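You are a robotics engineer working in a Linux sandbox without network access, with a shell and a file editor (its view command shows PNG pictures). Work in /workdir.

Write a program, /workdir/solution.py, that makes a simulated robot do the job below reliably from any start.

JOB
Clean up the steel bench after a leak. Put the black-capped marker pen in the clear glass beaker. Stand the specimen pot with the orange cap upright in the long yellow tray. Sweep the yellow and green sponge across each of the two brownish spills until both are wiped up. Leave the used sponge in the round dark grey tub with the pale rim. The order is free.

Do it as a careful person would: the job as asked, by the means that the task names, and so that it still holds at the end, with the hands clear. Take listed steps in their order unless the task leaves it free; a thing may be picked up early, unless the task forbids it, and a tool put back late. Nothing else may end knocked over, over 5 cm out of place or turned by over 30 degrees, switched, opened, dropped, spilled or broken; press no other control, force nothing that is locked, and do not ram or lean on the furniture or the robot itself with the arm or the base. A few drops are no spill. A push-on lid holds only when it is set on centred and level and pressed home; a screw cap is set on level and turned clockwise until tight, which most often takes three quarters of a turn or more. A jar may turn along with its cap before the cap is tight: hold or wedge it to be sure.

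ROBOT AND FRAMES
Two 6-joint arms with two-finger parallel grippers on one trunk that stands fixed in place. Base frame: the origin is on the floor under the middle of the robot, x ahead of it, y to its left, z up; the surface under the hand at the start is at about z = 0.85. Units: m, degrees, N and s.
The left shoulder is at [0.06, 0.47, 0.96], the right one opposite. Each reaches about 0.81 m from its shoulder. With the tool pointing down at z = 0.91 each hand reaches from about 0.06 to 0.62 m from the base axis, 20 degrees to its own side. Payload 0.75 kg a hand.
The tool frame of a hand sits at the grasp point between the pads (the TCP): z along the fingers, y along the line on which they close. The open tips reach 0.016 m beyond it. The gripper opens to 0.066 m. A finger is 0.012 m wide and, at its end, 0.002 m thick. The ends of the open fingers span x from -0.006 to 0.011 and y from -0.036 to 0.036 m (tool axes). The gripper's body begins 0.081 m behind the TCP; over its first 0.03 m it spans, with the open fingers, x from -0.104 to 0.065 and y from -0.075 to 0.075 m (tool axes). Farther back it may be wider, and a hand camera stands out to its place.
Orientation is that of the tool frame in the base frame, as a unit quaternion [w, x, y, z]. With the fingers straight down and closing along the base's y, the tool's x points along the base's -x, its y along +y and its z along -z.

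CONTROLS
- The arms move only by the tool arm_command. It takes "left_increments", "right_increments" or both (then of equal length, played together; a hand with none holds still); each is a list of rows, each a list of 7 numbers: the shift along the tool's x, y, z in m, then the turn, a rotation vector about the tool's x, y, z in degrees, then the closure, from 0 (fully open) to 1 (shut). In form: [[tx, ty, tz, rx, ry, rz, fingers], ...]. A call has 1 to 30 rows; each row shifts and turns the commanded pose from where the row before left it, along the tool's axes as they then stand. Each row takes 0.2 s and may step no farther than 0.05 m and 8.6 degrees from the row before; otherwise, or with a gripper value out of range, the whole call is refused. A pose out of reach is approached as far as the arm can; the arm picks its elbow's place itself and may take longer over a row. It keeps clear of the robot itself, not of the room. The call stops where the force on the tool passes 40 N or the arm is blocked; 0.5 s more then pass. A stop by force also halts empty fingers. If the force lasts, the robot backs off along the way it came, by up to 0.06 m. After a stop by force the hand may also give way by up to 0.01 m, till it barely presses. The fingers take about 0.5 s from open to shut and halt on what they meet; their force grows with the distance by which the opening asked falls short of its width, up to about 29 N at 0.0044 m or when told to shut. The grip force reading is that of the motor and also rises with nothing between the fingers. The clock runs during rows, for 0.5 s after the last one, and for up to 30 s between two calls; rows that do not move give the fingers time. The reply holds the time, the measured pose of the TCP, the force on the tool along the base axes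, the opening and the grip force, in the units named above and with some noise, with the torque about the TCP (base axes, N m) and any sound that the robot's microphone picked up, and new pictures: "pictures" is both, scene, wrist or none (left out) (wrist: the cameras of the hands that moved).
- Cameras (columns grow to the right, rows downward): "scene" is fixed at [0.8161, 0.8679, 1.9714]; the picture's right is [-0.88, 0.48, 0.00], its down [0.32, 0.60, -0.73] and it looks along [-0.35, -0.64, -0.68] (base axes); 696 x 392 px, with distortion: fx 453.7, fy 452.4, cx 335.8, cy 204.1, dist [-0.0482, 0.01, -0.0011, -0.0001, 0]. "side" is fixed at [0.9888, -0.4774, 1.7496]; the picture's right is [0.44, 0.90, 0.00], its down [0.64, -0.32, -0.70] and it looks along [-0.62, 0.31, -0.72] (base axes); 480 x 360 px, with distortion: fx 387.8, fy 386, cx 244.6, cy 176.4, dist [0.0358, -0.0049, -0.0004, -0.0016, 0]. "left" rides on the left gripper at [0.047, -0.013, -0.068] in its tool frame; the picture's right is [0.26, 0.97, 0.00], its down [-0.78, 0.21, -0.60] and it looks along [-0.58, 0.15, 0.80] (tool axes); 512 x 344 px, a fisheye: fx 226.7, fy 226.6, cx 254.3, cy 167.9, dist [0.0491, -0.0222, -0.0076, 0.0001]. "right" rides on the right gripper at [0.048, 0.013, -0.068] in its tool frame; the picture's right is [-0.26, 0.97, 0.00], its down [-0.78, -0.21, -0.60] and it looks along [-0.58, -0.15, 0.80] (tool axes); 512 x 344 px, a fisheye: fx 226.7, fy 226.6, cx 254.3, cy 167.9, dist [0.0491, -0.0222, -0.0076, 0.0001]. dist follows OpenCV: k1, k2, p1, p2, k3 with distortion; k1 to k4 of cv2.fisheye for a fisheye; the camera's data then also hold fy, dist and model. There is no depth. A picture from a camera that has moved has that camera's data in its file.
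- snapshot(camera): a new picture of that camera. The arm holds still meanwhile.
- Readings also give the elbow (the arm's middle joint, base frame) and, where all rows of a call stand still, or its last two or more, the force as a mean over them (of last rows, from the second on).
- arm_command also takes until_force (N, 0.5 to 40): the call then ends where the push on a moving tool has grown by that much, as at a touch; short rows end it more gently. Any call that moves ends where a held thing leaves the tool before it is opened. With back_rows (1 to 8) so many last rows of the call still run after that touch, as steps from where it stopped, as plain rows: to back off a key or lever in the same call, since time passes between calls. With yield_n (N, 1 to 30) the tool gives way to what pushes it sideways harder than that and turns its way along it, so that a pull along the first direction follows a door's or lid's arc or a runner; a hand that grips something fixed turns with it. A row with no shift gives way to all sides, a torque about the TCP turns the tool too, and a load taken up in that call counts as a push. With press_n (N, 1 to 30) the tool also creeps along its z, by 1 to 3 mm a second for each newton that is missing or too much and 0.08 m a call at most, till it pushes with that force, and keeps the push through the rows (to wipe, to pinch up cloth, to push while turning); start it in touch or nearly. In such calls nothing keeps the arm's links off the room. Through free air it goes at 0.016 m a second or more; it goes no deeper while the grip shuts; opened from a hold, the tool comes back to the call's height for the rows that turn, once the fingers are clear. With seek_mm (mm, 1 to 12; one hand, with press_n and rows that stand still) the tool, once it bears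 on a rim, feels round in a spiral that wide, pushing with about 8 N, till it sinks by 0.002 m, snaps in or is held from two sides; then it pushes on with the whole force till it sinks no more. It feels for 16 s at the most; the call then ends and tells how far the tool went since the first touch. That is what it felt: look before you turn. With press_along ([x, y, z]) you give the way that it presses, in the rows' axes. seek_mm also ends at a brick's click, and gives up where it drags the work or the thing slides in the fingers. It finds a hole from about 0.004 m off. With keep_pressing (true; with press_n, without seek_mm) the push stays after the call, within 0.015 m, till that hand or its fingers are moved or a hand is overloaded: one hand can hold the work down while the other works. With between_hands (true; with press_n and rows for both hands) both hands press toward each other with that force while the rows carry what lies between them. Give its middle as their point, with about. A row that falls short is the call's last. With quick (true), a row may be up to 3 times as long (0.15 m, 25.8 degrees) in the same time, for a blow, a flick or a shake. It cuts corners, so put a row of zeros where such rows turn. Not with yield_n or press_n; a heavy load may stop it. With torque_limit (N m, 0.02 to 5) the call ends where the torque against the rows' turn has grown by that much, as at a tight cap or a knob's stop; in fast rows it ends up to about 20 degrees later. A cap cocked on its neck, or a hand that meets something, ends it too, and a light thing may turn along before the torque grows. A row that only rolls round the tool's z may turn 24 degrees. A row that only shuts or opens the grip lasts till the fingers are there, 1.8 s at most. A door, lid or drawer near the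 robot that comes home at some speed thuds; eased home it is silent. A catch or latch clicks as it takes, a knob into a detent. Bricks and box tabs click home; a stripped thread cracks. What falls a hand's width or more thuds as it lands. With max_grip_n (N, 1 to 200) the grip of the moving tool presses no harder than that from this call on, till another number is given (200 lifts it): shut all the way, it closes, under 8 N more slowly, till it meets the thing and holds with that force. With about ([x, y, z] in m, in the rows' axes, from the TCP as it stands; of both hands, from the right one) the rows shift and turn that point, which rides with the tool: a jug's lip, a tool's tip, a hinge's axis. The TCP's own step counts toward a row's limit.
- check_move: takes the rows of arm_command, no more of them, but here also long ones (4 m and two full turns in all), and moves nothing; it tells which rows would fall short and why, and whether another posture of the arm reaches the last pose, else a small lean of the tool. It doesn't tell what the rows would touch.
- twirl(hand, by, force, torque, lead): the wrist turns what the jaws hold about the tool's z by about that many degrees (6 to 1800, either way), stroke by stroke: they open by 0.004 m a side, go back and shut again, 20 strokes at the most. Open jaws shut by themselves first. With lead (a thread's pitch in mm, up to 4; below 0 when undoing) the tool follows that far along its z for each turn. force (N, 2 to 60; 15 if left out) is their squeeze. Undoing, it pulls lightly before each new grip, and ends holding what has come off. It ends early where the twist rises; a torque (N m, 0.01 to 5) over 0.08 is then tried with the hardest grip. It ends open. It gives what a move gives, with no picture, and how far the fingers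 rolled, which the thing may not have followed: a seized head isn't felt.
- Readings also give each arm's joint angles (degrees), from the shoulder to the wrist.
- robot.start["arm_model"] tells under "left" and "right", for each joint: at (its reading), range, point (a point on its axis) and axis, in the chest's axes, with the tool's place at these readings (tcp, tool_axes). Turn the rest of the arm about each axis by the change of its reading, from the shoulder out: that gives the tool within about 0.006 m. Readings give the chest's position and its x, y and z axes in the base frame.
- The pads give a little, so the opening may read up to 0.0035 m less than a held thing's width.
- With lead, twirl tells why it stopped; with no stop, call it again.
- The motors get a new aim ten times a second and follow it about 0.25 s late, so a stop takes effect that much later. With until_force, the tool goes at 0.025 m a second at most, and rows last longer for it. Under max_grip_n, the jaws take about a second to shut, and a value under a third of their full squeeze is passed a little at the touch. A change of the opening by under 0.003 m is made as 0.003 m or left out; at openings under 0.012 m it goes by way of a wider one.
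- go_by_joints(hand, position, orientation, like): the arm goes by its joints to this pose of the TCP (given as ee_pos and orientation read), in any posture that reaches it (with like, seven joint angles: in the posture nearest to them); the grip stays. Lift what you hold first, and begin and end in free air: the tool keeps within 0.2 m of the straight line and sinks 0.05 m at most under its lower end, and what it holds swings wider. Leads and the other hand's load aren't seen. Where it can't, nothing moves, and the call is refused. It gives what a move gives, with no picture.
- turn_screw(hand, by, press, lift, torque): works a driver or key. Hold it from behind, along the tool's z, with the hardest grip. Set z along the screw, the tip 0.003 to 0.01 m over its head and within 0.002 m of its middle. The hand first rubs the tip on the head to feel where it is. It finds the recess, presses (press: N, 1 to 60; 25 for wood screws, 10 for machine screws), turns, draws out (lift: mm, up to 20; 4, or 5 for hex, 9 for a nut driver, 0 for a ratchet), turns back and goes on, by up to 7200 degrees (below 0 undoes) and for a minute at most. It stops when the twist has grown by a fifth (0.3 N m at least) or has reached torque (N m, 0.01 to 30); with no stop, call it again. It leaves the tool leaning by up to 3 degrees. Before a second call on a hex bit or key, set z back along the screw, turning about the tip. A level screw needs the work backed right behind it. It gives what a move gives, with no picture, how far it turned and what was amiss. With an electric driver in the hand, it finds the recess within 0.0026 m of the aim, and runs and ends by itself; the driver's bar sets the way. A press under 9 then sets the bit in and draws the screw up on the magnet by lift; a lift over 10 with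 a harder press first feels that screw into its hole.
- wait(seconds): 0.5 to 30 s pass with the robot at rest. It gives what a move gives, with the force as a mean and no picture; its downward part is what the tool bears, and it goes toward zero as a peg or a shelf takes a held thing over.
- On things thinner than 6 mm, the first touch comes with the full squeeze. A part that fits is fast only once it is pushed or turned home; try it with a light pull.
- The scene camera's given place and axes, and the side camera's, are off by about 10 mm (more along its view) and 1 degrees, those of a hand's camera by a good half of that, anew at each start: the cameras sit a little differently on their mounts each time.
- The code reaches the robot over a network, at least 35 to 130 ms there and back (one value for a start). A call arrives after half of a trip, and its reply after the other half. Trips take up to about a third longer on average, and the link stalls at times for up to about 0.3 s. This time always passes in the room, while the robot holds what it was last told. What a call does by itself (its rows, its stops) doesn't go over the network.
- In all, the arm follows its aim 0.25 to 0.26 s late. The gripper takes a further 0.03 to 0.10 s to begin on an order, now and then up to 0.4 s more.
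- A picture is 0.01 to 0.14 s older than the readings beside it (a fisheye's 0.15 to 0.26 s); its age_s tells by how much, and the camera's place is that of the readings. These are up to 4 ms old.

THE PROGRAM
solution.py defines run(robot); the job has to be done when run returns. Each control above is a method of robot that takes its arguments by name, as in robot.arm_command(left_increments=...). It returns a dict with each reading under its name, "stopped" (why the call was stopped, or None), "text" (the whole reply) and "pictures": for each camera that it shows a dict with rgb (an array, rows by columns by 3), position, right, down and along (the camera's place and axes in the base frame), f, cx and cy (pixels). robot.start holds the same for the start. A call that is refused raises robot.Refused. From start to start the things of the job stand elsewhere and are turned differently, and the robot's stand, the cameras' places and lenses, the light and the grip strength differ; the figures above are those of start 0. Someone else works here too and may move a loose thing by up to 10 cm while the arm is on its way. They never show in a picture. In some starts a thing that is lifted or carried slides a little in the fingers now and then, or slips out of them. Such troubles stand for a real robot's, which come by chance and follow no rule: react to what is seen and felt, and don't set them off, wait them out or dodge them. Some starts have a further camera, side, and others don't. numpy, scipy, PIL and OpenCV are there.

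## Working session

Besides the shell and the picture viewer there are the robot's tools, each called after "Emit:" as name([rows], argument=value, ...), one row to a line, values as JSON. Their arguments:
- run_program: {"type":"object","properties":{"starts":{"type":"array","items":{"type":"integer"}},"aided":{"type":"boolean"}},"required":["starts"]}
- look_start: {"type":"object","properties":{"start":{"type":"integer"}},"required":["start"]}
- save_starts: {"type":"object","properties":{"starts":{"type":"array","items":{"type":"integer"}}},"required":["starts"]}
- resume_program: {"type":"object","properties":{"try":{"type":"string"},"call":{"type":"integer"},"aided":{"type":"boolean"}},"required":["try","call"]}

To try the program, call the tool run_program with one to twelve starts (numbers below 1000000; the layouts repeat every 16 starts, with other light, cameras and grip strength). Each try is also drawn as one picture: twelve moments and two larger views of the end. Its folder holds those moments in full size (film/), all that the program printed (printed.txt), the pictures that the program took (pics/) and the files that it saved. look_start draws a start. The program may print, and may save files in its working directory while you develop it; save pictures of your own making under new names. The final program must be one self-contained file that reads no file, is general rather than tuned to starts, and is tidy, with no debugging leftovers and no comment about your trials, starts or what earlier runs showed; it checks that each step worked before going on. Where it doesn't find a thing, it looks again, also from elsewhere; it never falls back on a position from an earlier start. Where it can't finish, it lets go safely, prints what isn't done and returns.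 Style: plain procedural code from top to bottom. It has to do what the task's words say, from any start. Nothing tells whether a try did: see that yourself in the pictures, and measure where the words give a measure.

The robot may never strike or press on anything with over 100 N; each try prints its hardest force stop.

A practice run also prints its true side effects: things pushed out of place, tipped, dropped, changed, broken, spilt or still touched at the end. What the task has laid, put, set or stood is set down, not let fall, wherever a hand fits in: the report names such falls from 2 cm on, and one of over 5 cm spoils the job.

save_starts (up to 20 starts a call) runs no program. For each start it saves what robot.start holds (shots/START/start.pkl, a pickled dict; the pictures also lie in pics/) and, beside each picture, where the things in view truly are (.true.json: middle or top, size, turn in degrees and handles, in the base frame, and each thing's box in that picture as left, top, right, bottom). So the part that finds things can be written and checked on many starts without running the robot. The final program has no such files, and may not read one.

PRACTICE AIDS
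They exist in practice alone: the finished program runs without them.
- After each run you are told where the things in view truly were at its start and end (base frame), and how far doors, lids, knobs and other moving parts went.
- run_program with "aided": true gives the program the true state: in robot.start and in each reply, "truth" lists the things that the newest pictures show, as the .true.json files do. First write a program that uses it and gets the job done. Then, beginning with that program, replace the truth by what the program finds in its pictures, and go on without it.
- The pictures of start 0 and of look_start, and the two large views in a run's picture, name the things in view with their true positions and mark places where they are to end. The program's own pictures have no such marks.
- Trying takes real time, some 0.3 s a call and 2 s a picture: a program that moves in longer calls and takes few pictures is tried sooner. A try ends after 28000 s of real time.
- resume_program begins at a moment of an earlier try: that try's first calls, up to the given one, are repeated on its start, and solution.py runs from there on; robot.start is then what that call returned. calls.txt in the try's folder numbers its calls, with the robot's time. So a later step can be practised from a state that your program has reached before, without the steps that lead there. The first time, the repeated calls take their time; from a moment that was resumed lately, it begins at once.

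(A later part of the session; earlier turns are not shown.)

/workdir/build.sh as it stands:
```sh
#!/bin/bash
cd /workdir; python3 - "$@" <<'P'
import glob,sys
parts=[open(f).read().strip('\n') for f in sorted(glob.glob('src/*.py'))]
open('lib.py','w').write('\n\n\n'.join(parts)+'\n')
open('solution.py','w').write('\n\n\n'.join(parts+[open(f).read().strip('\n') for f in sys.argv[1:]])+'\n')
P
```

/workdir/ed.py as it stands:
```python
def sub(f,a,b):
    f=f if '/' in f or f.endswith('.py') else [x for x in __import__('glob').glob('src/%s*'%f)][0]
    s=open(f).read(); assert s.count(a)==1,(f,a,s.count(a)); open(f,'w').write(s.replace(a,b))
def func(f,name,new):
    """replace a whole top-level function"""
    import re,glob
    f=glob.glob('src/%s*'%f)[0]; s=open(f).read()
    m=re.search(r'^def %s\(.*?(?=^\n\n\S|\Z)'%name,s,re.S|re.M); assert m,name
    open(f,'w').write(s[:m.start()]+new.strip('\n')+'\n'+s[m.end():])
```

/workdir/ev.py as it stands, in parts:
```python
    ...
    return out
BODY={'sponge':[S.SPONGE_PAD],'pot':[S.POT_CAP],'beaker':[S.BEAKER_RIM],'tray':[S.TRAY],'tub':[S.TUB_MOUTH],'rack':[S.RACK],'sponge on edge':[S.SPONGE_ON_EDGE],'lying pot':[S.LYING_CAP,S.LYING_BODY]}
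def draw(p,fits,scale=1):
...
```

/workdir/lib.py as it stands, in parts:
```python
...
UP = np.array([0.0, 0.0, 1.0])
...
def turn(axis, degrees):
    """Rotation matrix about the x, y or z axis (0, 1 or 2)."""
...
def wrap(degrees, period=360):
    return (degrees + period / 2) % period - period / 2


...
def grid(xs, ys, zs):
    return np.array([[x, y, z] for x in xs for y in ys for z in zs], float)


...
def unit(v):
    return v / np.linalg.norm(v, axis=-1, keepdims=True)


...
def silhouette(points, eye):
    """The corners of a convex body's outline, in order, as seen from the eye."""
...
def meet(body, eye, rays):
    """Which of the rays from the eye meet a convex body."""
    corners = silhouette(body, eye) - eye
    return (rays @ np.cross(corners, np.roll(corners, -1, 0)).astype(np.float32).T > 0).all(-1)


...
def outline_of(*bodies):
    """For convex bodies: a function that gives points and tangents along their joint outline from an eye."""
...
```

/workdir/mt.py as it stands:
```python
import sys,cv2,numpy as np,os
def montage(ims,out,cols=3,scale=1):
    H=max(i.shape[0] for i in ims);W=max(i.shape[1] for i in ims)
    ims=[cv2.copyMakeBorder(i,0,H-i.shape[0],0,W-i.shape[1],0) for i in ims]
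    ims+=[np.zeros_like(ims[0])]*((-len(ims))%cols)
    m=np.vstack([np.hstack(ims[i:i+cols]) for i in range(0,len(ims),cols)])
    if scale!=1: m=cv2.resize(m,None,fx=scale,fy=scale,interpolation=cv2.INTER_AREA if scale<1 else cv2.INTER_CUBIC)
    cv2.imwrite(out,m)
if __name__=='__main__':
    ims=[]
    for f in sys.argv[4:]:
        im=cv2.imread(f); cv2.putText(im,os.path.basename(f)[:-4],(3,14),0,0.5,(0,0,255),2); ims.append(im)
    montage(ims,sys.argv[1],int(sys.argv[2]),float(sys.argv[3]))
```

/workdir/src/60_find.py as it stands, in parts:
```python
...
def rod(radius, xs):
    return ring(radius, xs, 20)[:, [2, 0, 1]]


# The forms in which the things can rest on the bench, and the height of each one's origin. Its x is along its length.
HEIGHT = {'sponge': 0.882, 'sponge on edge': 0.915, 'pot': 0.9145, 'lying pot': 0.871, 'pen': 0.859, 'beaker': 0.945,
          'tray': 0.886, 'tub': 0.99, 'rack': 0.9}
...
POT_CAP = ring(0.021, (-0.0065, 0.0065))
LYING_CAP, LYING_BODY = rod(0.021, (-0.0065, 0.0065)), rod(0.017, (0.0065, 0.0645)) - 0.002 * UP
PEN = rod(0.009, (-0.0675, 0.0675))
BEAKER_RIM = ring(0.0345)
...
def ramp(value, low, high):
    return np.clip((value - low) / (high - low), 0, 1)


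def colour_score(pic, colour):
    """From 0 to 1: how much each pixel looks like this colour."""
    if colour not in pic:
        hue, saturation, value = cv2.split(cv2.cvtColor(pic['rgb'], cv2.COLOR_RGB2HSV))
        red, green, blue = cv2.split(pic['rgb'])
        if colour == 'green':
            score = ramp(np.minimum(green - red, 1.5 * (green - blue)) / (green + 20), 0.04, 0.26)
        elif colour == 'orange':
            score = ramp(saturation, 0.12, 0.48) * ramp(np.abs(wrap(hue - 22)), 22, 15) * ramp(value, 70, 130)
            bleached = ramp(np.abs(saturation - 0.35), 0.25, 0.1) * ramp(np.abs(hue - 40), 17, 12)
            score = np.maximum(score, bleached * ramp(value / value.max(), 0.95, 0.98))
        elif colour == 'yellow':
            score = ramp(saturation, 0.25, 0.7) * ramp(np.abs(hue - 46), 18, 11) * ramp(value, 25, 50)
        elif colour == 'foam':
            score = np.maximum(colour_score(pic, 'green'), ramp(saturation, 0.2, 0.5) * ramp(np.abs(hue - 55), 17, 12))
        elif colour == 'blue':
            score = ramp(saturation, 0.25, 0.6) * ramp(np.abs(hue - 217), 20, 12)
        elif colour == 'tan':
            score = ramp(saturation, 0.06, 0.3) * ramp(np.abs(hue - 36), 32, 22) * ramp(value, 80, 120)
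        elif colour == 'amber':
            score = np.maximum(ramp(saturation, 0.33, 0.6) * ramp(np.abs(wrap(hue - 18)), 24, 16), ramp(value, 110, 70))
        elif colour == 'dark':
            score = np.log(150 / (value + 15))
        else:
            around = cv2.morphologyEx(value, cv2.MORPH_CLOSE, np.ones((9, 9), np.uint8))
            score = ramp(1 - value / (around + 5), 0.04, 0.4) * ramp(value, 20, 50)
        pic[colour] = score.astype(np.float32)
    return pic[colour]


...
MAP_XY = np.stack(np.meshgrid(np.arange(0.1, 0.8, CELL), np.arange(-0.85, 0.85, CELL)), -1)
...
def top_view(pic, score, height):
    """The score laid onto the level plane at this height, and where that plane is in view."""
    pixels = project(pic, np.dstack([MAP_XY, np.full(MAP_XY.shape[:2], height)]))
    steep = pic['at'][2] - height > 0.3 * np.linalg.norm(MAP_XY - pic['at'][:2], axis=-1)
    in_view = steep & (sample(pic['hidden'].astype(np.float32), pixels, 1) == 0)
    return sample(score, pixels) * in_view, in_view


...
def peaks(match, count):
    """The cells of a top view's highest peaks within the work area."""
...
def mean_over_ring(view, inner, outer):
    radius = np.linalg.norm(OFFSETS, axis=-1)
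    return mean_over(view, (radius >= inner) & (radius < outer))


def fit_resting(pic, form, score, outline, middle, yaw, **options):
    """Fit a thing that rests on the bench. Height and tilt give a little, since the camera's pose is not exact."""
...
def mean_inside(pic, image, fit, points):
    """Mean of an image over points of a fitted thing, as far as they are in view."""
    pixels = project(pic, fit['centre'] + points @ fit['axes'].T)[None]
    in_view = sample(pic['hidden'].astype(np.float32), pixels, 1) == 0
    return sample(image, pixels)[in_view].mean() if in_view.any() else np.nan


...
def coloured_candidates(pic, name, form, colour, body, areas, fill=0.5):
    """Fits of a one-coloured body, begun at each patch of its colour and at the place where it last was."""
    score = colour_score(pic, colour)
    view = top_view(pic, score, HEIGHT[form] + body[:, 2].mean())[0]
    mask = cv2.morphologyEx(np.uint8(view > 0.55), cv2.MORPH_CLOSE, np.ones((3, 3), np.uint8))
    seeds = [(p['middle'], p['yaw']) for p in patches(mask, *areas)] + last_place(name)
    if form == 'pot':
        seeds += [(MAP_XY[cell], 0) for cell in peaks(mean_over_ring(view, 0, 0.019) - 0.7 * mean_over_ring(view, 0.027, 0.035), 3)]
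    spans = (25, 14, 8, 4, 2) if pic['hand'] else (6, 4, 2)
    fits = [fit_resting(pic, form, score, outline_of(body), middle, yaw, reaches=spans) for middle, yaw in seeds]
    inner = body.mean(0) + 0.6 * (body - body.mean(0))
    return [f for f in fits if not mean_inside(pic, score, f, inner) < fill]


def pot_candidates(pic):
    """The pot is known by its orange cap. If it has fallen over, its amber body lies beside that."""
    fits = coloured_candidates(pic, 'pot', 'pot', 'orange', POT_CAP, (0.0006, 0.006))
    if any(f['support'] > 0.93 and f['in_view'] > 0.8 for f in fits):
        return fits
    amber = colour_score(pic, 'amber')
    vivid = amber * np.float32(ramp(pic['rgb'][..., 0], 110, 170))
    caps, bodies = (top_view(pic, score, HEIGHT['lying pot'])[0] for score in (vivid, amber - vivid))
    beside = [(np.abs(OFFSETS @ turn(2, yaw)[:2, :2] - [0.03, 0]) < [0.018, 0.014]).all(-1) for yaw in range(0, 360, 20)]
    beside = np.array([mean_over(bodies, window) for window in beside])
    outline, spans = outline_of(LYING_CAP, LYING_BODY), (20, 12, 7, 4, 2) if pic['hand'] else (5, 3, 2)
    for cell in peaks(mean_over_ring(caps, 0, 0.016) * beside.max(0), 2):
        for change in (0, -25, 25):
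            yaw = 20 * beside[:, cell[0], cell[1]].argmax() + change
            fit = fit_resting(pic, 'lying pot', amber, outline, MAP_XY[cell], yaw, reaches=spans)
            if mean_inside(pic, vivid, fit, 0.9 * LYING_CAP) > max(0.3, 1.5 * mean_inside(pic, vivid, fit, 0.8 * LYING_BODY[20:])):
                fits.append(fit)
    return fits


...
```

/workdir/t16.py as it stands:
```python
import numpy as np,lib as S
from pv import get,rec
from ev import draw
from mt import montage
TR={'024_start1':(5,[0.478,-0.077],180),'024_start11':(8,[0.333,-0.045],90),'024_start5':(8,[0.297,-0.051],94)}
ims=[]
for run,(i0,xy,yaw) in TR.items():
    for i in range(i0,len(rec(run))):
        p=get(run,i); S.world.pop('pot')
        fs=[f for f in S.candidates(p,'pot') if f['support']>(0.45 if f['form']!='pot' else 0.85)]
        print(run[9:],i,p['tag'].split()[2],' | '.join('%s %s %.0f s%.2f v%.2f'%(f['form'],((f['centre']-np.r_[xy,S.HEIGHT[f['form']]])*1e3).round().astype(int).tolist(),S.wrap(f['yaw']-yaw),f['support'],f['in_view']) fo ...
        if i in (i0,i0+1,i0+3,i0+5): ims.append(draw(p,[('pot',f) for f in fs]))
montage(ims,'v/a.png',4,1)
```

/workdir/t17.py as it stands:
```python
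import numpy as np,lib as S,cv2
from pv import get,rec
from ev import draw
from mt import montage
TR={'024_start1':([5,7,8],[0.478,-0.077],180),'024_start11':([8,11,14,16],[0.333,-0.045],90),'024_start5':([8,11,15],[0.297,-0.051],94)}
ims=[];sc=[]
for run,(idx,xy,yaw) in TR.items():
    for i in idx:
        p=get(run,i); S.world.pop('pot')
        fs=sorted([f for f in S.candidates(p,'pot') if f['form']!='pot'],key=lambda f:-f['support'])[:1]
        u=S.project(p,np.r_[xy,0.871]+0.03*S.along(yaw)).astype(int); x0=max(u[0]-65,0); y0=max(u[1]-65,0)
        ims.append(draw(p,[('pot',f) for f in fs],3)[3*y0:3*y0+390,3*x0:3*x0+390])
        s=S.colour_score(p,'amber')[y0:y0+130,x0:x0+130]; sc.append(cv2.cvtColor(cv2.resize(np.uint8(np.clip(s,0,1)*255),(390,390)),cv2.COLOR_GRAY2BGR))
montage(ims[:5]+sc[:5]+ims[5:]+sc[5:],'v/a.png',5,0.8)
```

View /workdir/v/a.png

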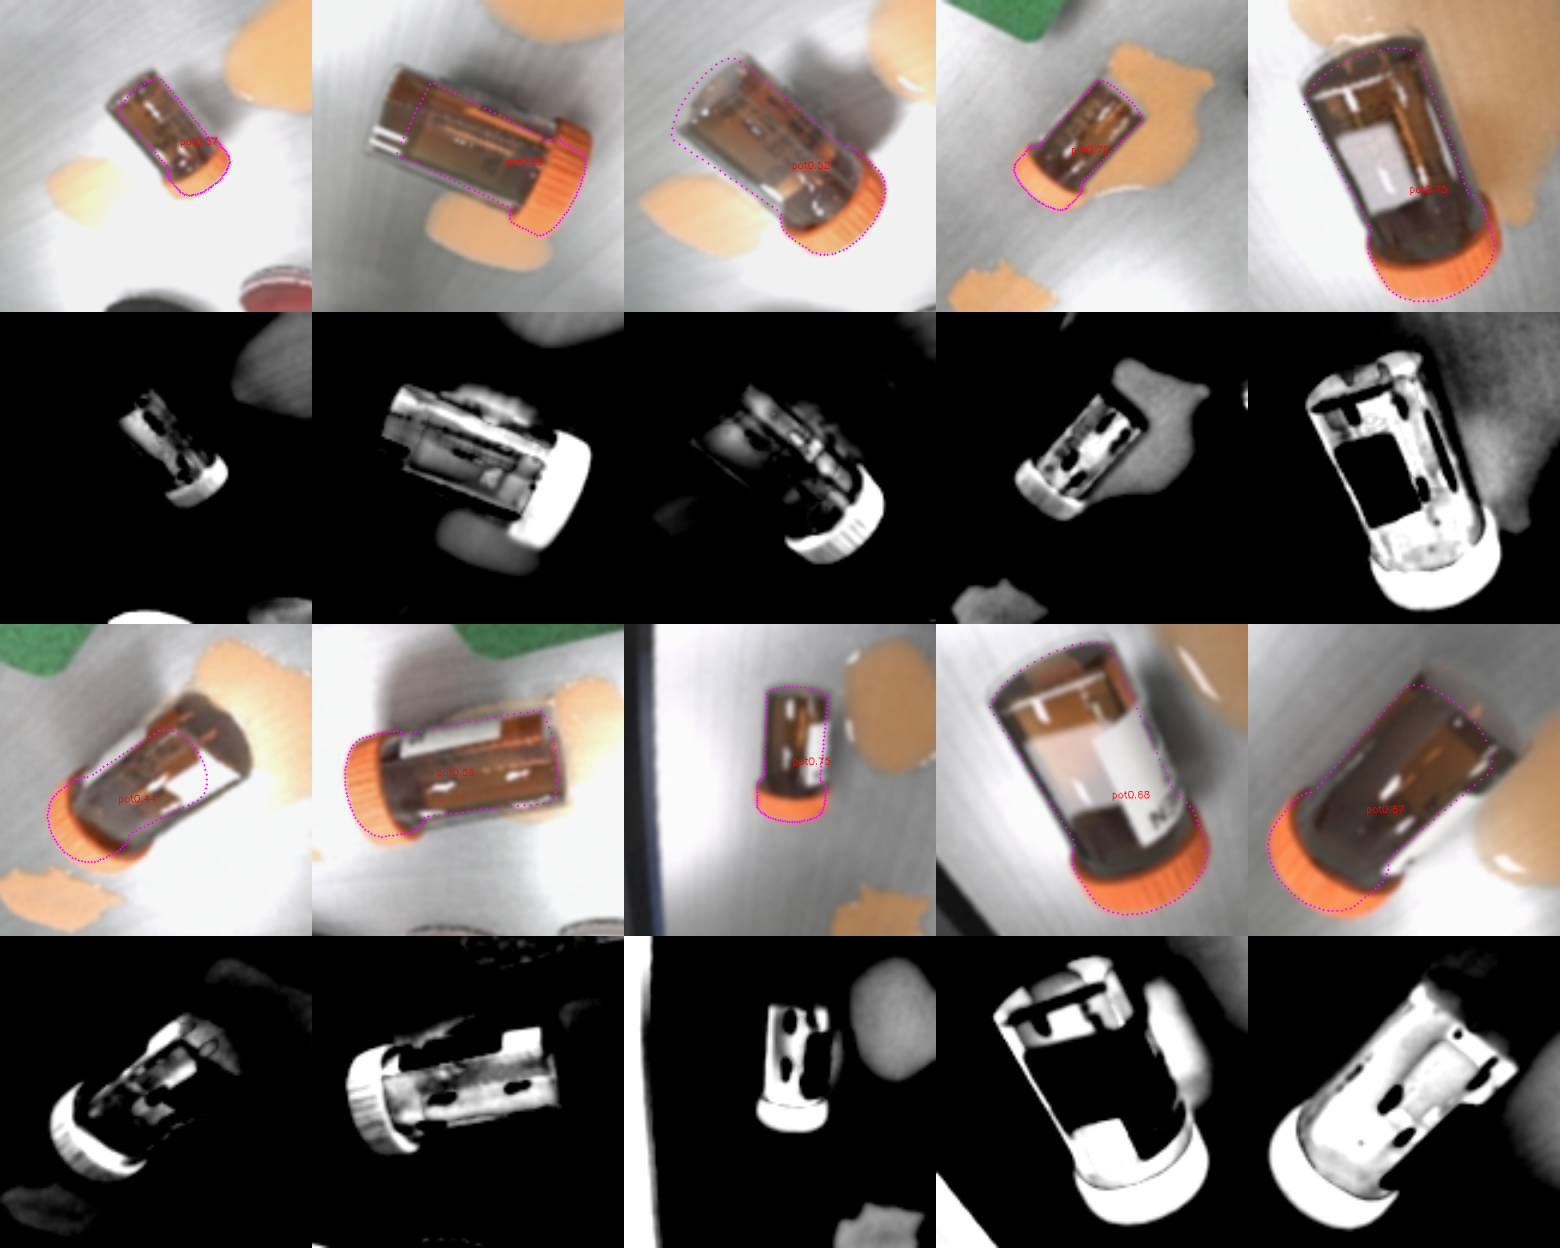

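```bash
cd /workdir; python3 - <<'E'
from ed import *
sub('60',"""        elif colour == 'amber':
            score = np.maximum(ramp(saturation, 0.33, 0.6) * ramp(np.abs(wrap(hue - 18)), 24, 16), ramp(value, 110, 70))
""","""        elif colour == 'vivid':
            score = colour_score(pic, 'orange') * ramp(saturation, 0.15, 0.7) * ramp(value, 110, 190)
""")
func('50','outline_of','''def outline_of(body, beside=None):
    """A function that gives points and tangents along a convex body's outline from an eye, where no other overlaps."""
    def outline(eye):
        corners = silhouette(body, eye)
        sides = np.roll(corners, -1, 0) - corners
        rays = unit(corners - eye)
        ends = np.r_[0, np.cumsum(np.linalg.norm(np.roll(rays, -1, 0) - rays, axis=1) + 1e-9)]
        at = np.interp((np.arange(80) + 0.5) / 80 * ends[-1], ends, np.arange(len(ends)))
        i = at.astype(int)
        points = corners[i] + (at - i)[:, None] * sides[i]
        bare = slice(None) if beside is None else ~meet(beside, eye, points - eye)
        return points[bare], unit(sides[i])[bare]
    return outline
''')
func('60','pot_candidates','''def pot_candidates(pic):
    """The pot is known by its orange cap. If it has fallen over, its dark body lies beside that."""
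    fits = coloured_candidates(pic, 'pot', 'pot', 'orange', POT_CAP, (0.0006, 0.006))
    if any(f['support'] > 0.93 and f['in_view'] > 0.8 for f in fits):
        return fits
    vivid = colour_score(pic, 'vivid')
    dark = np.float32(ramp(pic['rgb'][..., 2], 150, 90) * ramp(pic['rgb'][..., 0], 200, 160))
    body, spans = grid([0.025, 0.04, 0.055], [-0.01, 0.0, 0.01], [0.0]), (16, 10, 6, 3, 2) if pic['hand'] else (5, 3, 2)
    for cell in peaks(mean_over_ring(top_view(pic, vivid, HEIGHT['lying pot'])[0], 0, 0.018), 3):
        middle = np.r_[MAP_XY[cell], HEIGHT['lying pot']]
        darkness = [mean_inside(pic, dark, {'centre': middle, 'axes': turn(2, yaw)}, body) for yaw in range(0, 360, 20)]
        for yaw in 20 * np.argsort(-np.nan_to_num(darkness))[:3]:
            fit = fit_resting(pic, 'lying pot', vivid, outline_of(LYING_CAP, LYING_BODY), middle, yaw, reaches=spans, contrast=0.2)
            if mean_inside(pic, dark, fit, body) > 0.35:
                fits.append(fit)
    return fits
''')
E
./build.sh debug.py; sed -i "s/^        print(run/        fs=[max([f for f in fs if f['form']==k],key=lambda f:f['support']) for k in set(f['form'] for f in fs)]\n        print(run/" t16.py; python3 t16.py | cut -c1-200 | paste - - | sed 's/lying pot/L/g'
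```

```text
1 5 left L [1, -1, -1] -7 s0.75 v1.00	1 6 left L [5, -3, 3] -3 s0.79 v1.00
1 7 left L [-2, -2, -2] -5 s0.89 v1.00	1 8 left L [-2, -4, 0] -8 s0.80 v1.00
1 9 left L [1, -6, 3] -5 s0.82 v1.00	1 10 right pot [-30, -144, -4] -161 s1.00 v0.54
1 11 right 	1 12 right L [3, -11, 1] 0 s0.80 v1.00
1 13 scene L [6, -93, 0] -70 s0.82 v1.00	1 14 side pot [19, -17, 0] 24 s0.96 v1.00
11 8 left L [-10, 85, 29] -158 s0.82 v1.00	11 9 left L [0, -3, -5] 3 s0.98 v1.00
11 10 left L [2, 0, 3] 3 s0.71 v1.00	11 11 left L [1, 4, 6] 1 s0.77 v1.00
11 12 left L [1, 6, 7] 6 s0.69 v1.00	11 13 left L [-1, 4, 7] 2 s0.79 v1.00
11 14 left L [0, 0, 3] 6 s0.79 v1.00	11 15 left L [-2, 2, 5] 5 s0.80 v1.00
11 16 left L [-3, 1, 1] 4 s0.79 v1.00	11 17 left L [-3, 1, 4] 5 s0.80 v1.00
11 18 left L [14, -3, -11] 5 s0.98 v1.00	11 19 left L [-2, -2, 2] 3 s0.93 v1.00
11 20 right pot [-11, 19, -7] -10 s0.99 v1.00	11 21 right L [-15, 26, 9] -0 s0.81 v1.00
11 22 right L [-11, 33, 0] 178 s0.81 v0.55	11 23 scene L [34, 74, 0] 155 s0.71 v1.00
11 24 side L [3, 15, 0] 2 s0.86 v1.00	5 8 left L [83, -44, 48] 85 s0.91 v1.00
5 9 left L [6, -8, 4] 2 s0.91 v1.00	5 10 left L [1, 4, -8] 3 s0.64 v1.00
5 11 left L [92, -84, -5] 69 s0.78 v0.66	5 12 left L [-1, -1, -5] 8 s0.64 v1.00
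5 13 left L [104, -127, -32] 69 s0.83 v0.74	5 14 left L [-2, -7, 1] 1 s0.77 v1.00
5 15 left L [0, -1, 2] 2 s0.79 v1.00	5 16 left L [-2, -9, 3] 2 s0.77 v1.00
5 17 left L [0, -3, 4] 4 s0.75 v1.00	5 18 left L [2, -9, 4] 3 s0.86 v1.00
5 19 left L [-1, -4, 6] 4 s0.84 v1.00	5 20 right pot [12, -36, -14] -31 s0.94 v1.00
5 21 right 	5 22 right L [106, -133, 3] 86 s0.71 v1.00
5 23 scene L [5, 2, 0] 13 s0.82 v1.00	5 24 side pot [450, 675, 0] 40 s1.00 v1.00
```

```bash
cd /workdir; sed -i "s/'amber'/'vivid'/" t17.py; sed -i "s/'lying pot':\[S.LYING_CAP,S.LYING_BODY\]/'lying pot':[S.LYING_CAP,S.LYING_BODY]/" ev.py; python3 t17.py
```

```text
(no output)
```

View /workdir/v/a.png

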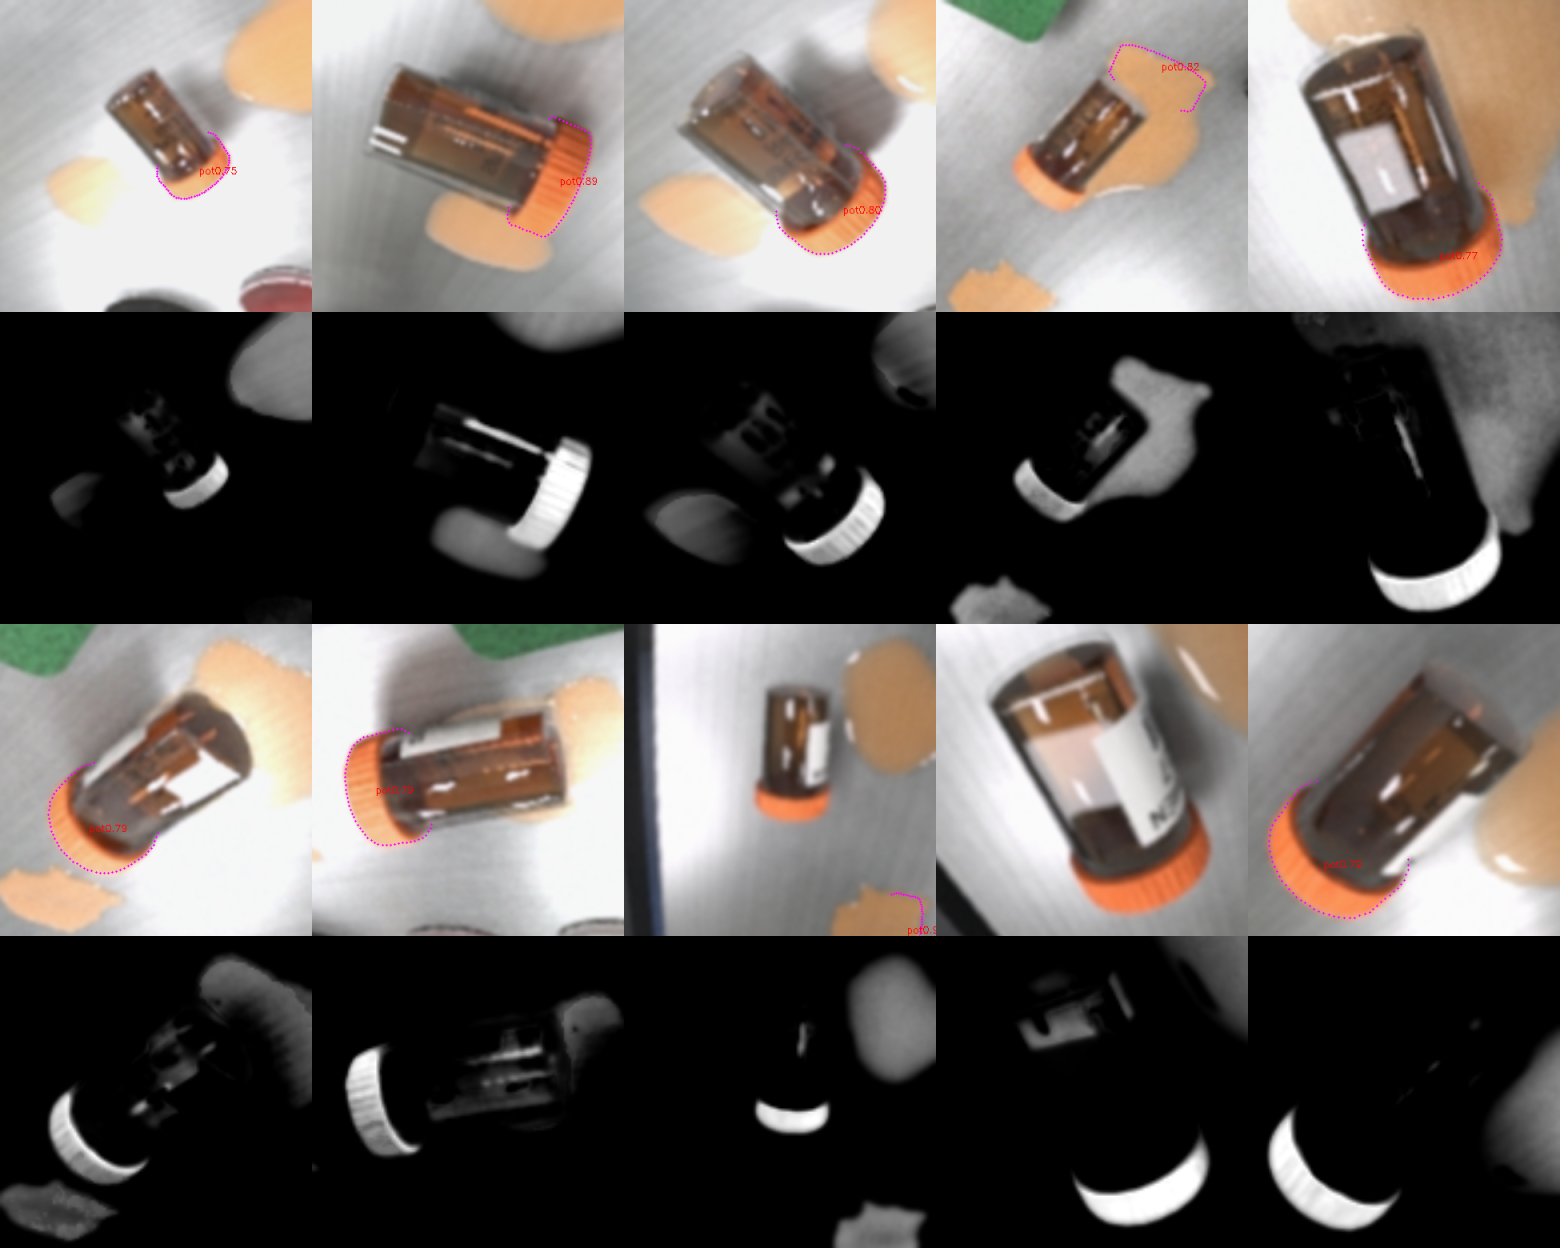

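```bash
cd /workdir; python3 - <<'E'
from ed import *
sub('60',"LYING_CAP, LYING_BODY = rod(0.021, (-0.0065, 0.0065)), rod(0.017, (0.0065, 0.0645)) - 0.002 * UP\n","LYING_CAP, LYING_BODY = rod(0.021, (-0.0065, 0.0065)), rod(0.0195, (0.0065, 0.0645))\n")
func('60','pot_candidates','''def pot_candidates(pic):
    """The pot is known by its orange cap. If it has fallen over, its dark body lies beside that."""
    fits = coloured_candidates(pic, 'pot', 'pot', 'orange', POT_CAP, (0.0006, 0.006))
    if any(f['support'] > 0.93 and f['in_view'] > 0.8 for f in fits):
        return fits
    vivid = colour_score(pic, 'vivid')
    dark = np.float32(ramp(pic['rgb'][..., 2], 150, 90) * ramp(pic['rgb'][..., 0], 200, 160))
    band, body = grid([-0.003, 0.002], [-0.008, 0.0, 0.008], [0.02]), grid([0.025, 0.04, 0.055], [-0.01, 0.0, 0.01], [0.0])
    outline, spans = outline_of(LYING_CAP, LYING_BODY), (16, 10, 6, 3, 2) if pic['hand'] else (5, 3, 2)
    for cell in peaks(mean_over_ring(top_view(pic, vivid ** 4, HEIGHT['lying pot'] + 0.01)[0], 0, 0.018), 2):
        middle = np.r_[MAP_XY[cell], HEIGHT['lying pot']]
        darkness = [mean_inside(pic, dark, {'centre': middle, 'axes': turn(2, yaw)}, body) for yaw in range(0, 360, 20)]
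        for yaw in 20 * np.argsort(-np.nan_to_num(darkness))[:5]:
            fit = fit_resting(pic, 'lying pot', vivid, outline, middle, yaw, reaches=spans, contrast=0.2)
            if mean_inside(pic, vivid, fit, band) > 0.6 and mean_inside(pic, dark, fit, body) > 0.25:
                fits.append(fit)
    return fits
''')
E
./build.sh debug.py;  python3 t16.py | cut -c1-200 | paste - - | sed 's/lying pot/L/g'
```

```text
1 5 left 	1 6 left 
1 7 left L [-2, -2, -2] -6 s0.91 v1.00	1 8 left 
1 9 left 	1 10 right pot [-30, -144, -4] -161 s1.00 v0.54
1 11 right 	1 12 right L [5, -10, -1] -7 s0.87 v1.00
1 13 scene L [0, -20, 0] -2 s0.88 v1.00	1 14 side pot [19, -17, 0] 24 s0.96 v1.00
11 8 left L [-10, 85, 31] -158 s0.79 v1.00	11 9 left 
11 10 left L [2, 0, 3] 3 s0.82 v1.00	11 11 left L [1, 4, 6] 0 s0.84 v1.00
11 12 left L [1, 6, 6] 4 s0.80 v1.00	11 13 left L [0, 4, 7] 2 s0.88 v1.00
11 14 left 	11 15 left L [-2, 1, 4] 4 s0.92 v1.00
11 16 left 	11 17 left L [-3, 1, 4] 5 s0.87 v1.00
11 18 left 	11 19 left L [-3, -1, 3] 4 s0.92 v1.00
11 20 right pot [-11, 19, -7] -10 s0.99 v1.00	11 21 right L [-15, 26, 9] -1 s0.83 v1.00
11 22 right L [-11, 33, 0] 179 s0.86 v0.56	11 23 scene L [10, 24, 0] -60 s0.73 v1.00
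11 24 side L [2, 16, 0] -2 s0.83 v1.00	5 8 left L [8, 5, 1] 3 s0.83 v1.00
5 9 left L [5, -8, 5] 3 s0.92 v1.00	5 10 left L [2, 6, -7] -1 s0.70 v1.00
5 11 left L [4, 17, 9] -66 s0.46 v1.00	5 12 left L [-1, 5, -2] -0 s0.76 v1.00
5 13 left L [1, 1, 0] 3 s0.82 v1.00	5 14 left 
5 15 left L [0, -1, 2] 3 s0.86 v1.00	5 16 left 
5 17 left L [0, -3, 4] 4 s0.82 v1.00	5 18 left L [2, -9, 5] 5 s0.88 v1.00
5 19 left L [-1, -4, 6] 4 s0.90 v1.00	5 20 right pot [12, -36, -14] -31 s0.94 v1.00
5 21 right 	5 22 right 
5 23 scene L [6, -1, 0] 5 s0.92 v1.00	5 24 side pot [450, 675, 0] 40 s1.00 v1.00
```

```bash
cd /workdir && wc -l src/*.py && cat src/10_head.py src/20_geometry.py
```

```text
   24 src/10_head.py
   90 src/20_geometry.py
  112 src/30_motion.py
   96 src/40_plan.py
  206 src/50_camera.py
  265 src/60_find.py
   99 src/70_track.py
   34 src/75_spill.py
  446 src/80_act.py
  312 src/90_job.py
 1684 total
"""Clean up the bench: pen into the beaker, pot into the tray, wipe the spills, sponge into the tub."""
import cv2
import numpy as np
from scipy.optimize import least_squares
from scipy.spatial.transform import Rotation

BENCH = 0.85
UP = np.array([0.0, 0.0, 1.0])
HANDS = ('left', 'right')

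# The arms. Joints: waist, shoulder, elbow, forearm roll, wrist pitch, wrist roll.
SHOULDER = {'left': np.array([0.06, 0.47, 0.96]), 'right': np.array([0.06, -0.47, 0.96])}
UPPER_ARM, FOREARM, WRIST_TO_TCP, ELBOW_OFFSET = 0.3059, 0.300, 0.1997, 11.31
JOINT_LOW = np.array([-110.0, -70.0, 40.0, -170.0, 14.0, -168.0])
JOINT_HIGH = np.array([110.0, 66.0, 150.0, 170.0, 126.0, 168.0])
OPEN = 0.066
TIP = 0.016

rig = {}     # the robot, its last reply and what is known about each arm
world = {}   # the things, as last seen


class Trouble(Exception):
    """A step didn't go as it should."""
# ---------------------------------------------------------------- geometry

def turn(axis, degrees):
    """Rotation matrix about the x, y or z axis (0, 1 or 2)."""
    c, s = np.cos(np.radians(degrees)), np.sin(np.radians(degrees))
    i, j = (axis + 1) % 3, (axis + 2) % 3
    m = np.eye(3)
    m[i, i], m[i, j], m[j, i], m[j, j] = c, -s, s, c
    return m


def wrap(degrees, period=360):
    return (degrees + period / 2) % period - period / 2


def bearing(vector):
    return np.degrees(np.arctan2(vector[1], vector[0]))


def along(degrees):
    """Level unit vector with this bearing."""
    return turn(2, degrees)[:, 0]


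def tool_axes(heading, lean):
    """Fingers closing level, across the heading, and leaning that way from straight down."""
    return turn(2, heading) @ turn(1, 180 - lean)


def heading_and_lean(axes):
    heading = bearing(axes[:, 1]) - 90
    return wrap(heading), np.degrees(np.arctan2(axes[:, 2] @ along(heading), -axes[2, 2]))


def arm_pose(hand, q):
    """Place and axes of the TCP at these joint angles, then the elbow's and the wrist's places."""
    axes = turn(2, q[0]) @ turn(1, q[1])
    elbow = SHOULDER[hand] + UPPER_ARM * (axes @ turn(1, ELBOW_OFFSET))[:, 2]
    axes = axes @ turn(1, q[2])
    wrist = elbow + FOREARM * axes[:, 2]
    axes = axes @ turn(2, q[3]) @ turn(1, q[4]) @ turn(2, q[5])
    return wrist + WRIST_TO_TCP * axes[:, 2], axes, elbow, wrist


def arm_joints(hand, place, axes):
    """Joint angles for a pose of the TCP; a straight arm where it is too far."""
    d = place - WRIST_TO_TCP * axes[:, 2] - SHOULDER[hand]
    cosine = np.clip((d @ d - UPPER_ARM ** 2 - FOREARM ** 2) / (2 * UPPER_ARM * FOREARM), -1, 1)
    bend = np.arccos(cosine)
    rise = np.arctan2(np.hypot(d[0], d[1]), d[2]) - np.arctan2(FOREARM * np.sin(bend), UPPER_ARM + FOREARM * cosine)
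    q = [bearing(d), np.degrees(rise) - ELBOW_OFFSET, np.degrees(bend) + ELBOW_OFFSET]
    w = (turn(2, q[0]) @ turn(1, q[1] + q[2])).T @ axes
    return np.array(q + [bearing(w[:, 2]), np.degrees(np.arccos(np.clip(w[2, 2], -1, 1))), bearing([-w[2, 0], w[2, 1]])])


def joint_room(q):
    """Degrees left to the nearest end of the range that is used."""
    return min((q - JOINT_LOW).min(), (JOINT_HIGH - q).min())


def straight(start, end):
    """Poses on the straight way from one pose to another, without the first."""
    twist = Rotation.from_matrix(start[1].T @ end[1]).as_rotvec()
    count = int(max(np.linalg.norm(end[0] - start[0]) / 0.02, np.degrees(np.linalg.norm(twist)) / 5)) + 1
    return [(start[0] + t * (end[0] - start[0]), start[1] @ Rotation.from_rotvec(t * twist).as_matrix())
            for t in np.linspace(0, 1, count + 1)[1:]]


def to_polar(hand, pose):
    """A pose as reach, bearing, height, heading from that bearing, and lean."""
    d = pose[0] - SHOULDER[hand]
    heading, lean = heading_and_lean(pose[1])
    return np.array([np.hypot(d[0], d[1]), bearing(d), pose[0][2], wrap(heading - bearing(d)), lean])


def from_polar(hand, polar):
    place = SHOULDER[hand] + polar[0] * along(polar[1])
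    place[2] = polar[2]
    return place, tool_axes(polar[1] + polar[3], polar[4])


def swing(hand, corners):
    """Poses on the way round the shoulder through these polar corners, without the first."""
    poses = []
    for a, b in zip(corners, corners[1:]):
        d = b - a
        count = int(max(np.hypot(d[0], d[2]) / 0.025, abs(d[1]) * max(a[0], b[0]) / 1.5,
                        np.hypot(d[1] + d[3], d[4]) / 6)) + 1
        poses += [from_polar(hand, a + t * d) for t in np.linspace(0, 1, count + 1)[1:]]
    return poses
```

```bash
cd /workdir && cat src/30_motion.py src/40_plan.py
```

```text
# ---------------------------------------------------------------- moving the arms

def tcp(hand):
    w, x, y, z = rig['reply'][hand + '_orientation']
    return np.array(rig['reply'][hand + '_ee_pos']), Rotation.from_quat([x, y, z, w]).as_matrix()


def opening(hand):
    return rig['reply'][hand + '_gripper_width']


def lag_range(hand, q):
    """How far each joint's command leads it (degrees) when it turns backward and forward against its friction."""
    place, _, _, wrist = arm_pose(hand, q)
    reach = np.linalg.norm(((place + wrist) / 2 - SHOULDER[hand])[:2])
    return np.array([-0.15, -4.5 * reach, -0.8, -0.2, -0.7, -0.1]), np.array([0.15, 0.3, 0.1, 0.2, -0.3, 0.1])


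def follow(hand, poses, pressing=False):
    """Run through the poses with the joints' friction allowed for. Returns why the arm stopped early, or None.

    What the arm falls short by is made up in the next move, unless it is pressing on something.
    """
    arm = rig[hand]
    while poses:
        q, lag, rows = arm_joints(hand, *tcp(hand)), arm['lag'], []
        sent = arm_pose(hand, q + lag)[:2]
        while poses and len(rows) <= 22:
            goal, poses = arm_joints(hand, *poses[0]), poses[1:]
            q, lag = goal, np.clip(lag + 10 * (goal - q), *lag_range(hand, goal))
            place, axes = arm_pose(hand, q + lag)[:2]
            shift = place - sent[0]
            twist = Rotation.from_matrix(sent[1].T @ axes).as_rotvec()
            parts = int(max(np.linalg.norm(shift) / 0.045, np.degrees(np.linalg.norm(twist)) / 8)) + 1
            for k in range(parts):
                now = sent[1] @ Rotation.from_rotvec(twist * k / parts).as_matrix()
                rows.append([*(now.T @ shift / parts).tolist(), *np.degrees(twist / parts).tolist(), arm['closure']])
            sent = place, axes
        stopped = command(hand, rows)
        if stopped:
            return stopped
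        reached = arm_joints(hand, *tcp(hand))
        arm['lag'] = q + lag - reached if pressing else np.clip(q + lag - reached, *lag_range(hand, reached))
    return None


def command(hand, rows, **options):
    try:
        rig['reply'] = rig['robot'].arm_command(**{hand + '_increments': rows}, pictures='none', **options)
    except rig['robot'].Refused as refusal:
        return 'refused: %s' % refusal
    if rig['reply']['stopped']:
        rig[hand]['lag'] = np.clip(0.0, *lag_range(hand, arm_joints(hand, *tcp(hand))))
    return rig['reply']['stopped']


def grips(hand):
    """Whether the fingers still feel what the hand took."""
    low, high = GRIP[rig[hand]['held']['form']]['reads']
    return low < opening(hand) < high and rig['reply'][hand + '_grasp_force'] > 2.5


def move(hand, poses, pressing=False):
    """Follow the poses to their end. A stop for a load that turns out to be still in the fingers is passed over."""
    for _ in range(8):
        stopped = follow(hand, poses, pressing)
        if rig[hand]['held'] and not grips(hand):
            raise Trouble('the %s slipped out of the fingers' % rig[hand]['held']['name'])
        if not stopped:
            return
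        if 'left the tool' not in stopped:
            break
        place, axes = tcp(hand)
        poses = poses[np.argmin([np.linalg.norm(p - place) + 0.1 * np.linalg.norm(a - axes) for p, a in poses]):]
    raise Trouble(stopped)


def move_through(hand, corners):
    poses = [tcp(hand)]
    for corner in corners:
        poses += straight(poses[-1], corner)
    move(hand, poses[1:])


def reach(hand, pose, within=0.002):
    """Go straight to a pose and correct until the reading is that near to it."""
    for _ in range(4):
        move_through(hand, [pose])
        if np.linalg.norm(tcp(hand)[0] - pose[0]) < within:
            return


def shifted(pose, up=0.0, back=0.0):
    return pose[0] + up * UP - back * pose[1][:, 2], pose[1]


def lower(hand, pose):
    """Sink toward a pose in short steps. Tells whether something bore the hand on the way."""
    start = tcp(hand)[0]
    for goal in np.linspace(start, pose[0], int(np.linalg.norm(pose[0] - start) / 0.003) + 2)[1:]:
        move(hand, [(goal, pose[1])], pressing=True)
        if tcp(hand)[0][2] - goal[2] > 0.0035:
            return True
    return False


def set_fingers(hand, width, force=200):
    """Open or shut the fingers to a width, pressing no harder than the force."""
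    closure = rig[hand]['closure'] = float(1 - width / OPEN)
    for _ in range(3):
        if not command(hand, [[0.0] * 6 + [closure]] * 3, max_grip_n=force):
            return
# ---------------------------------------------------------------- planning round the things on the bench

def grid(xs, ys, zs):
    return np.array([[x, y, z] for x in xs for y in ys for z in zs], float)


def finger_points(width, side):
    """Corners of one finger in tool axes: a wedge that thickens and widens toward the hand."""
    sections = ((TIP, -0.0023, 0.0075, 0.001, 0.003), (-0.004, -0.0093, 0.0117, 0.003, 0.011),
                (-0.026, -0.017, 0.0165, 0.005, 0.02), (-0.04, -0.022, 0.024, 0.006, 0.026),
                (-0.065, -0.031, 0.024, 0.008, 0.034))
    points = np.vstack([grid([x0, x1], [inner, outer], [z]) for z, x0, x1, inner, outer in sections])
    points[:, 1] = side * (points[:, 1] + width / 2)
    return points


BODY_POINTS = np.vstack([
    grid([-0.028, 0.0, 0.028], np.linspace(-0.075, 0.075, 7), [-0.081, -0.111]),    # rail
    grid([-0.104, -0.08, -0.055], [-0.023, 0.0, 0.023], [-0.081, -0.125]),          # bracket
    grid([0.035, 0.063], [-0.026, 0.0, 0.026], [-0.064, -0.1]),                     # camera
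    grid([-0.035, 0.035], [-0.035, 0.0, 0.035], [-0.14, -0.17, -0.2, -0.23])])      # wrist


def block(centre, top, radius=0.0, half=(0.0, 0.0), yaw=0.0):
    """An upright obstacle whose footprint is a rectangle grown by a radius."""
    return {'centre': np.array(centre[:2], float), 'top': top, 'radius': radius, 'half': np.array(half), 'yaw': yaw}


def footprint_gap(points, obstacle):
    d = np.abs((points[..., :2] - obstacle['centre']) @ turn(2, obstacle['yaw'])[:2, :2]) - obstacle['half']
    return np.linalg.norm(np.maximum(d, 0), axis=-1) + np.minimum(d.max(-1), 0) - obstacle['radius']


def clearance(hand, poses, obstacles, width=OPEN, load=None):
    """Least distance of the hand, its forearm and its load from the obstacles; negative if a pose is out of reach."""
    shape = np.vstack([finger_points(width, -1), finger_points(width, 1), BODY_POINTS] + ([] if load is None else [load]))
    points, low, before = [], [], None
    for place, axes in poses:
        q = arm_joints(hand, place, axes)
        if joint_room(q) < 0 or (before is not None and np.abs(q - before).max() > 40):
            return -1.0
        before = q
        _, _, elbow, wrist = arm_pose(hand, q)
        forearm = wrist + np.linspace(0, 1, 8)[:, None] * (elbow - wrist) - 0.045 * UP
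        points += [place + shape @ axes.T, forearm]
        low += [place + BODY_POINTS @ axes.T, forearm]
    points = np.vstack(points)
    least = np.vstack(low)[:, 2].min() - BENCH
    for obstacle in obstacles + [block(SHOULDER[h], 1.0, 0.075) for h in HANDS]:
        side, above = footprint_gap(points, obstacle), points[:, 2] - obstacle['top']
        least = min(least, (np.hypot(np.maximum(side, 0), np.maximum(above, 0))
                            + np.minimum(np.maximum(side, above), 0)).min())
    return least


def within_reach(hand, polar):
    """The polar pose, drawn in or pushed out until the arm holds it with ease."""
    for change in sorted(np.arange(-0.3, 0.2, 0.02), key=abs):
        trial = polar + [change, 0, 0, 0, 0]
        if trial[0] > 0.15 and joint_room(arm_joints(hand, *from_polar(hand, trial))) > 5:
            return trial
    return polar


def route(hand, start, goal, blocks, width=OPEN, load=None):
    """The lowest way between two poses that keeps well clear, else the clearest one, and its clearance."""
    a, b = to_polar(hand, start), to_polar(hand, goal)
    blocks = blocks + [block([0, 0], BENCH - 0.01, 2.0)]
    wanted = max(min([0.035] + [clearance(hand, [p], blocks, width, load) - 0.002 for p in (start, goal)]), 0.01)
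    options = [[a, b]]
    for height in (0.94, 0.98, 1.02, 1.06, 1.1, 1.14):
        over = [within_reach(hand, np.array([p[0], p[1], max(p[2], height), p[3], p[4]])) for p in (a, b)]
        options.append([a, *over, b])
        for distance in (0.42, 0.32):
            inner = [within_reach(hand, np.array([distance, *p[1:]])) for p in over]
            upright = [within_reach(hand, np.array([distance, *p[1:4], 0.0])) for p in over]
            options += [[a, over[0], *inner, over[1], b], [a, over[0], *upright, over[1], b]]
    best = [], -1.0
    for corners in options:
        poses = swing(hand, corners)
        room = clearance(hand, poses[1:] or poses, blocks, width, load)
        if room >= wanted:
            return poses, room
        if room > best[1]:
            best = poses, room
    return best


def strain(hand, poses, blocks, width=OPEN, load=None):
    """What it costs to work at these poses: for little room, a joint near its end and a nearly straight arm."""
    joints = np.array([arm_joints(hand, *pose) for pose in poses])
    spare = joint_room(joints)
    room = clearance(hand, poses, blocks, width, load) if spare > 2 else -1.0
    if room < 0.004:
        return np.inf
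    return (max(0.036 - room, 0) / 0.01) ** 2 + (max(14 - spare, 0) / 7) ** 2 + (max(62 - joints[:, 2].min(), 0) / 10) ** 2
```

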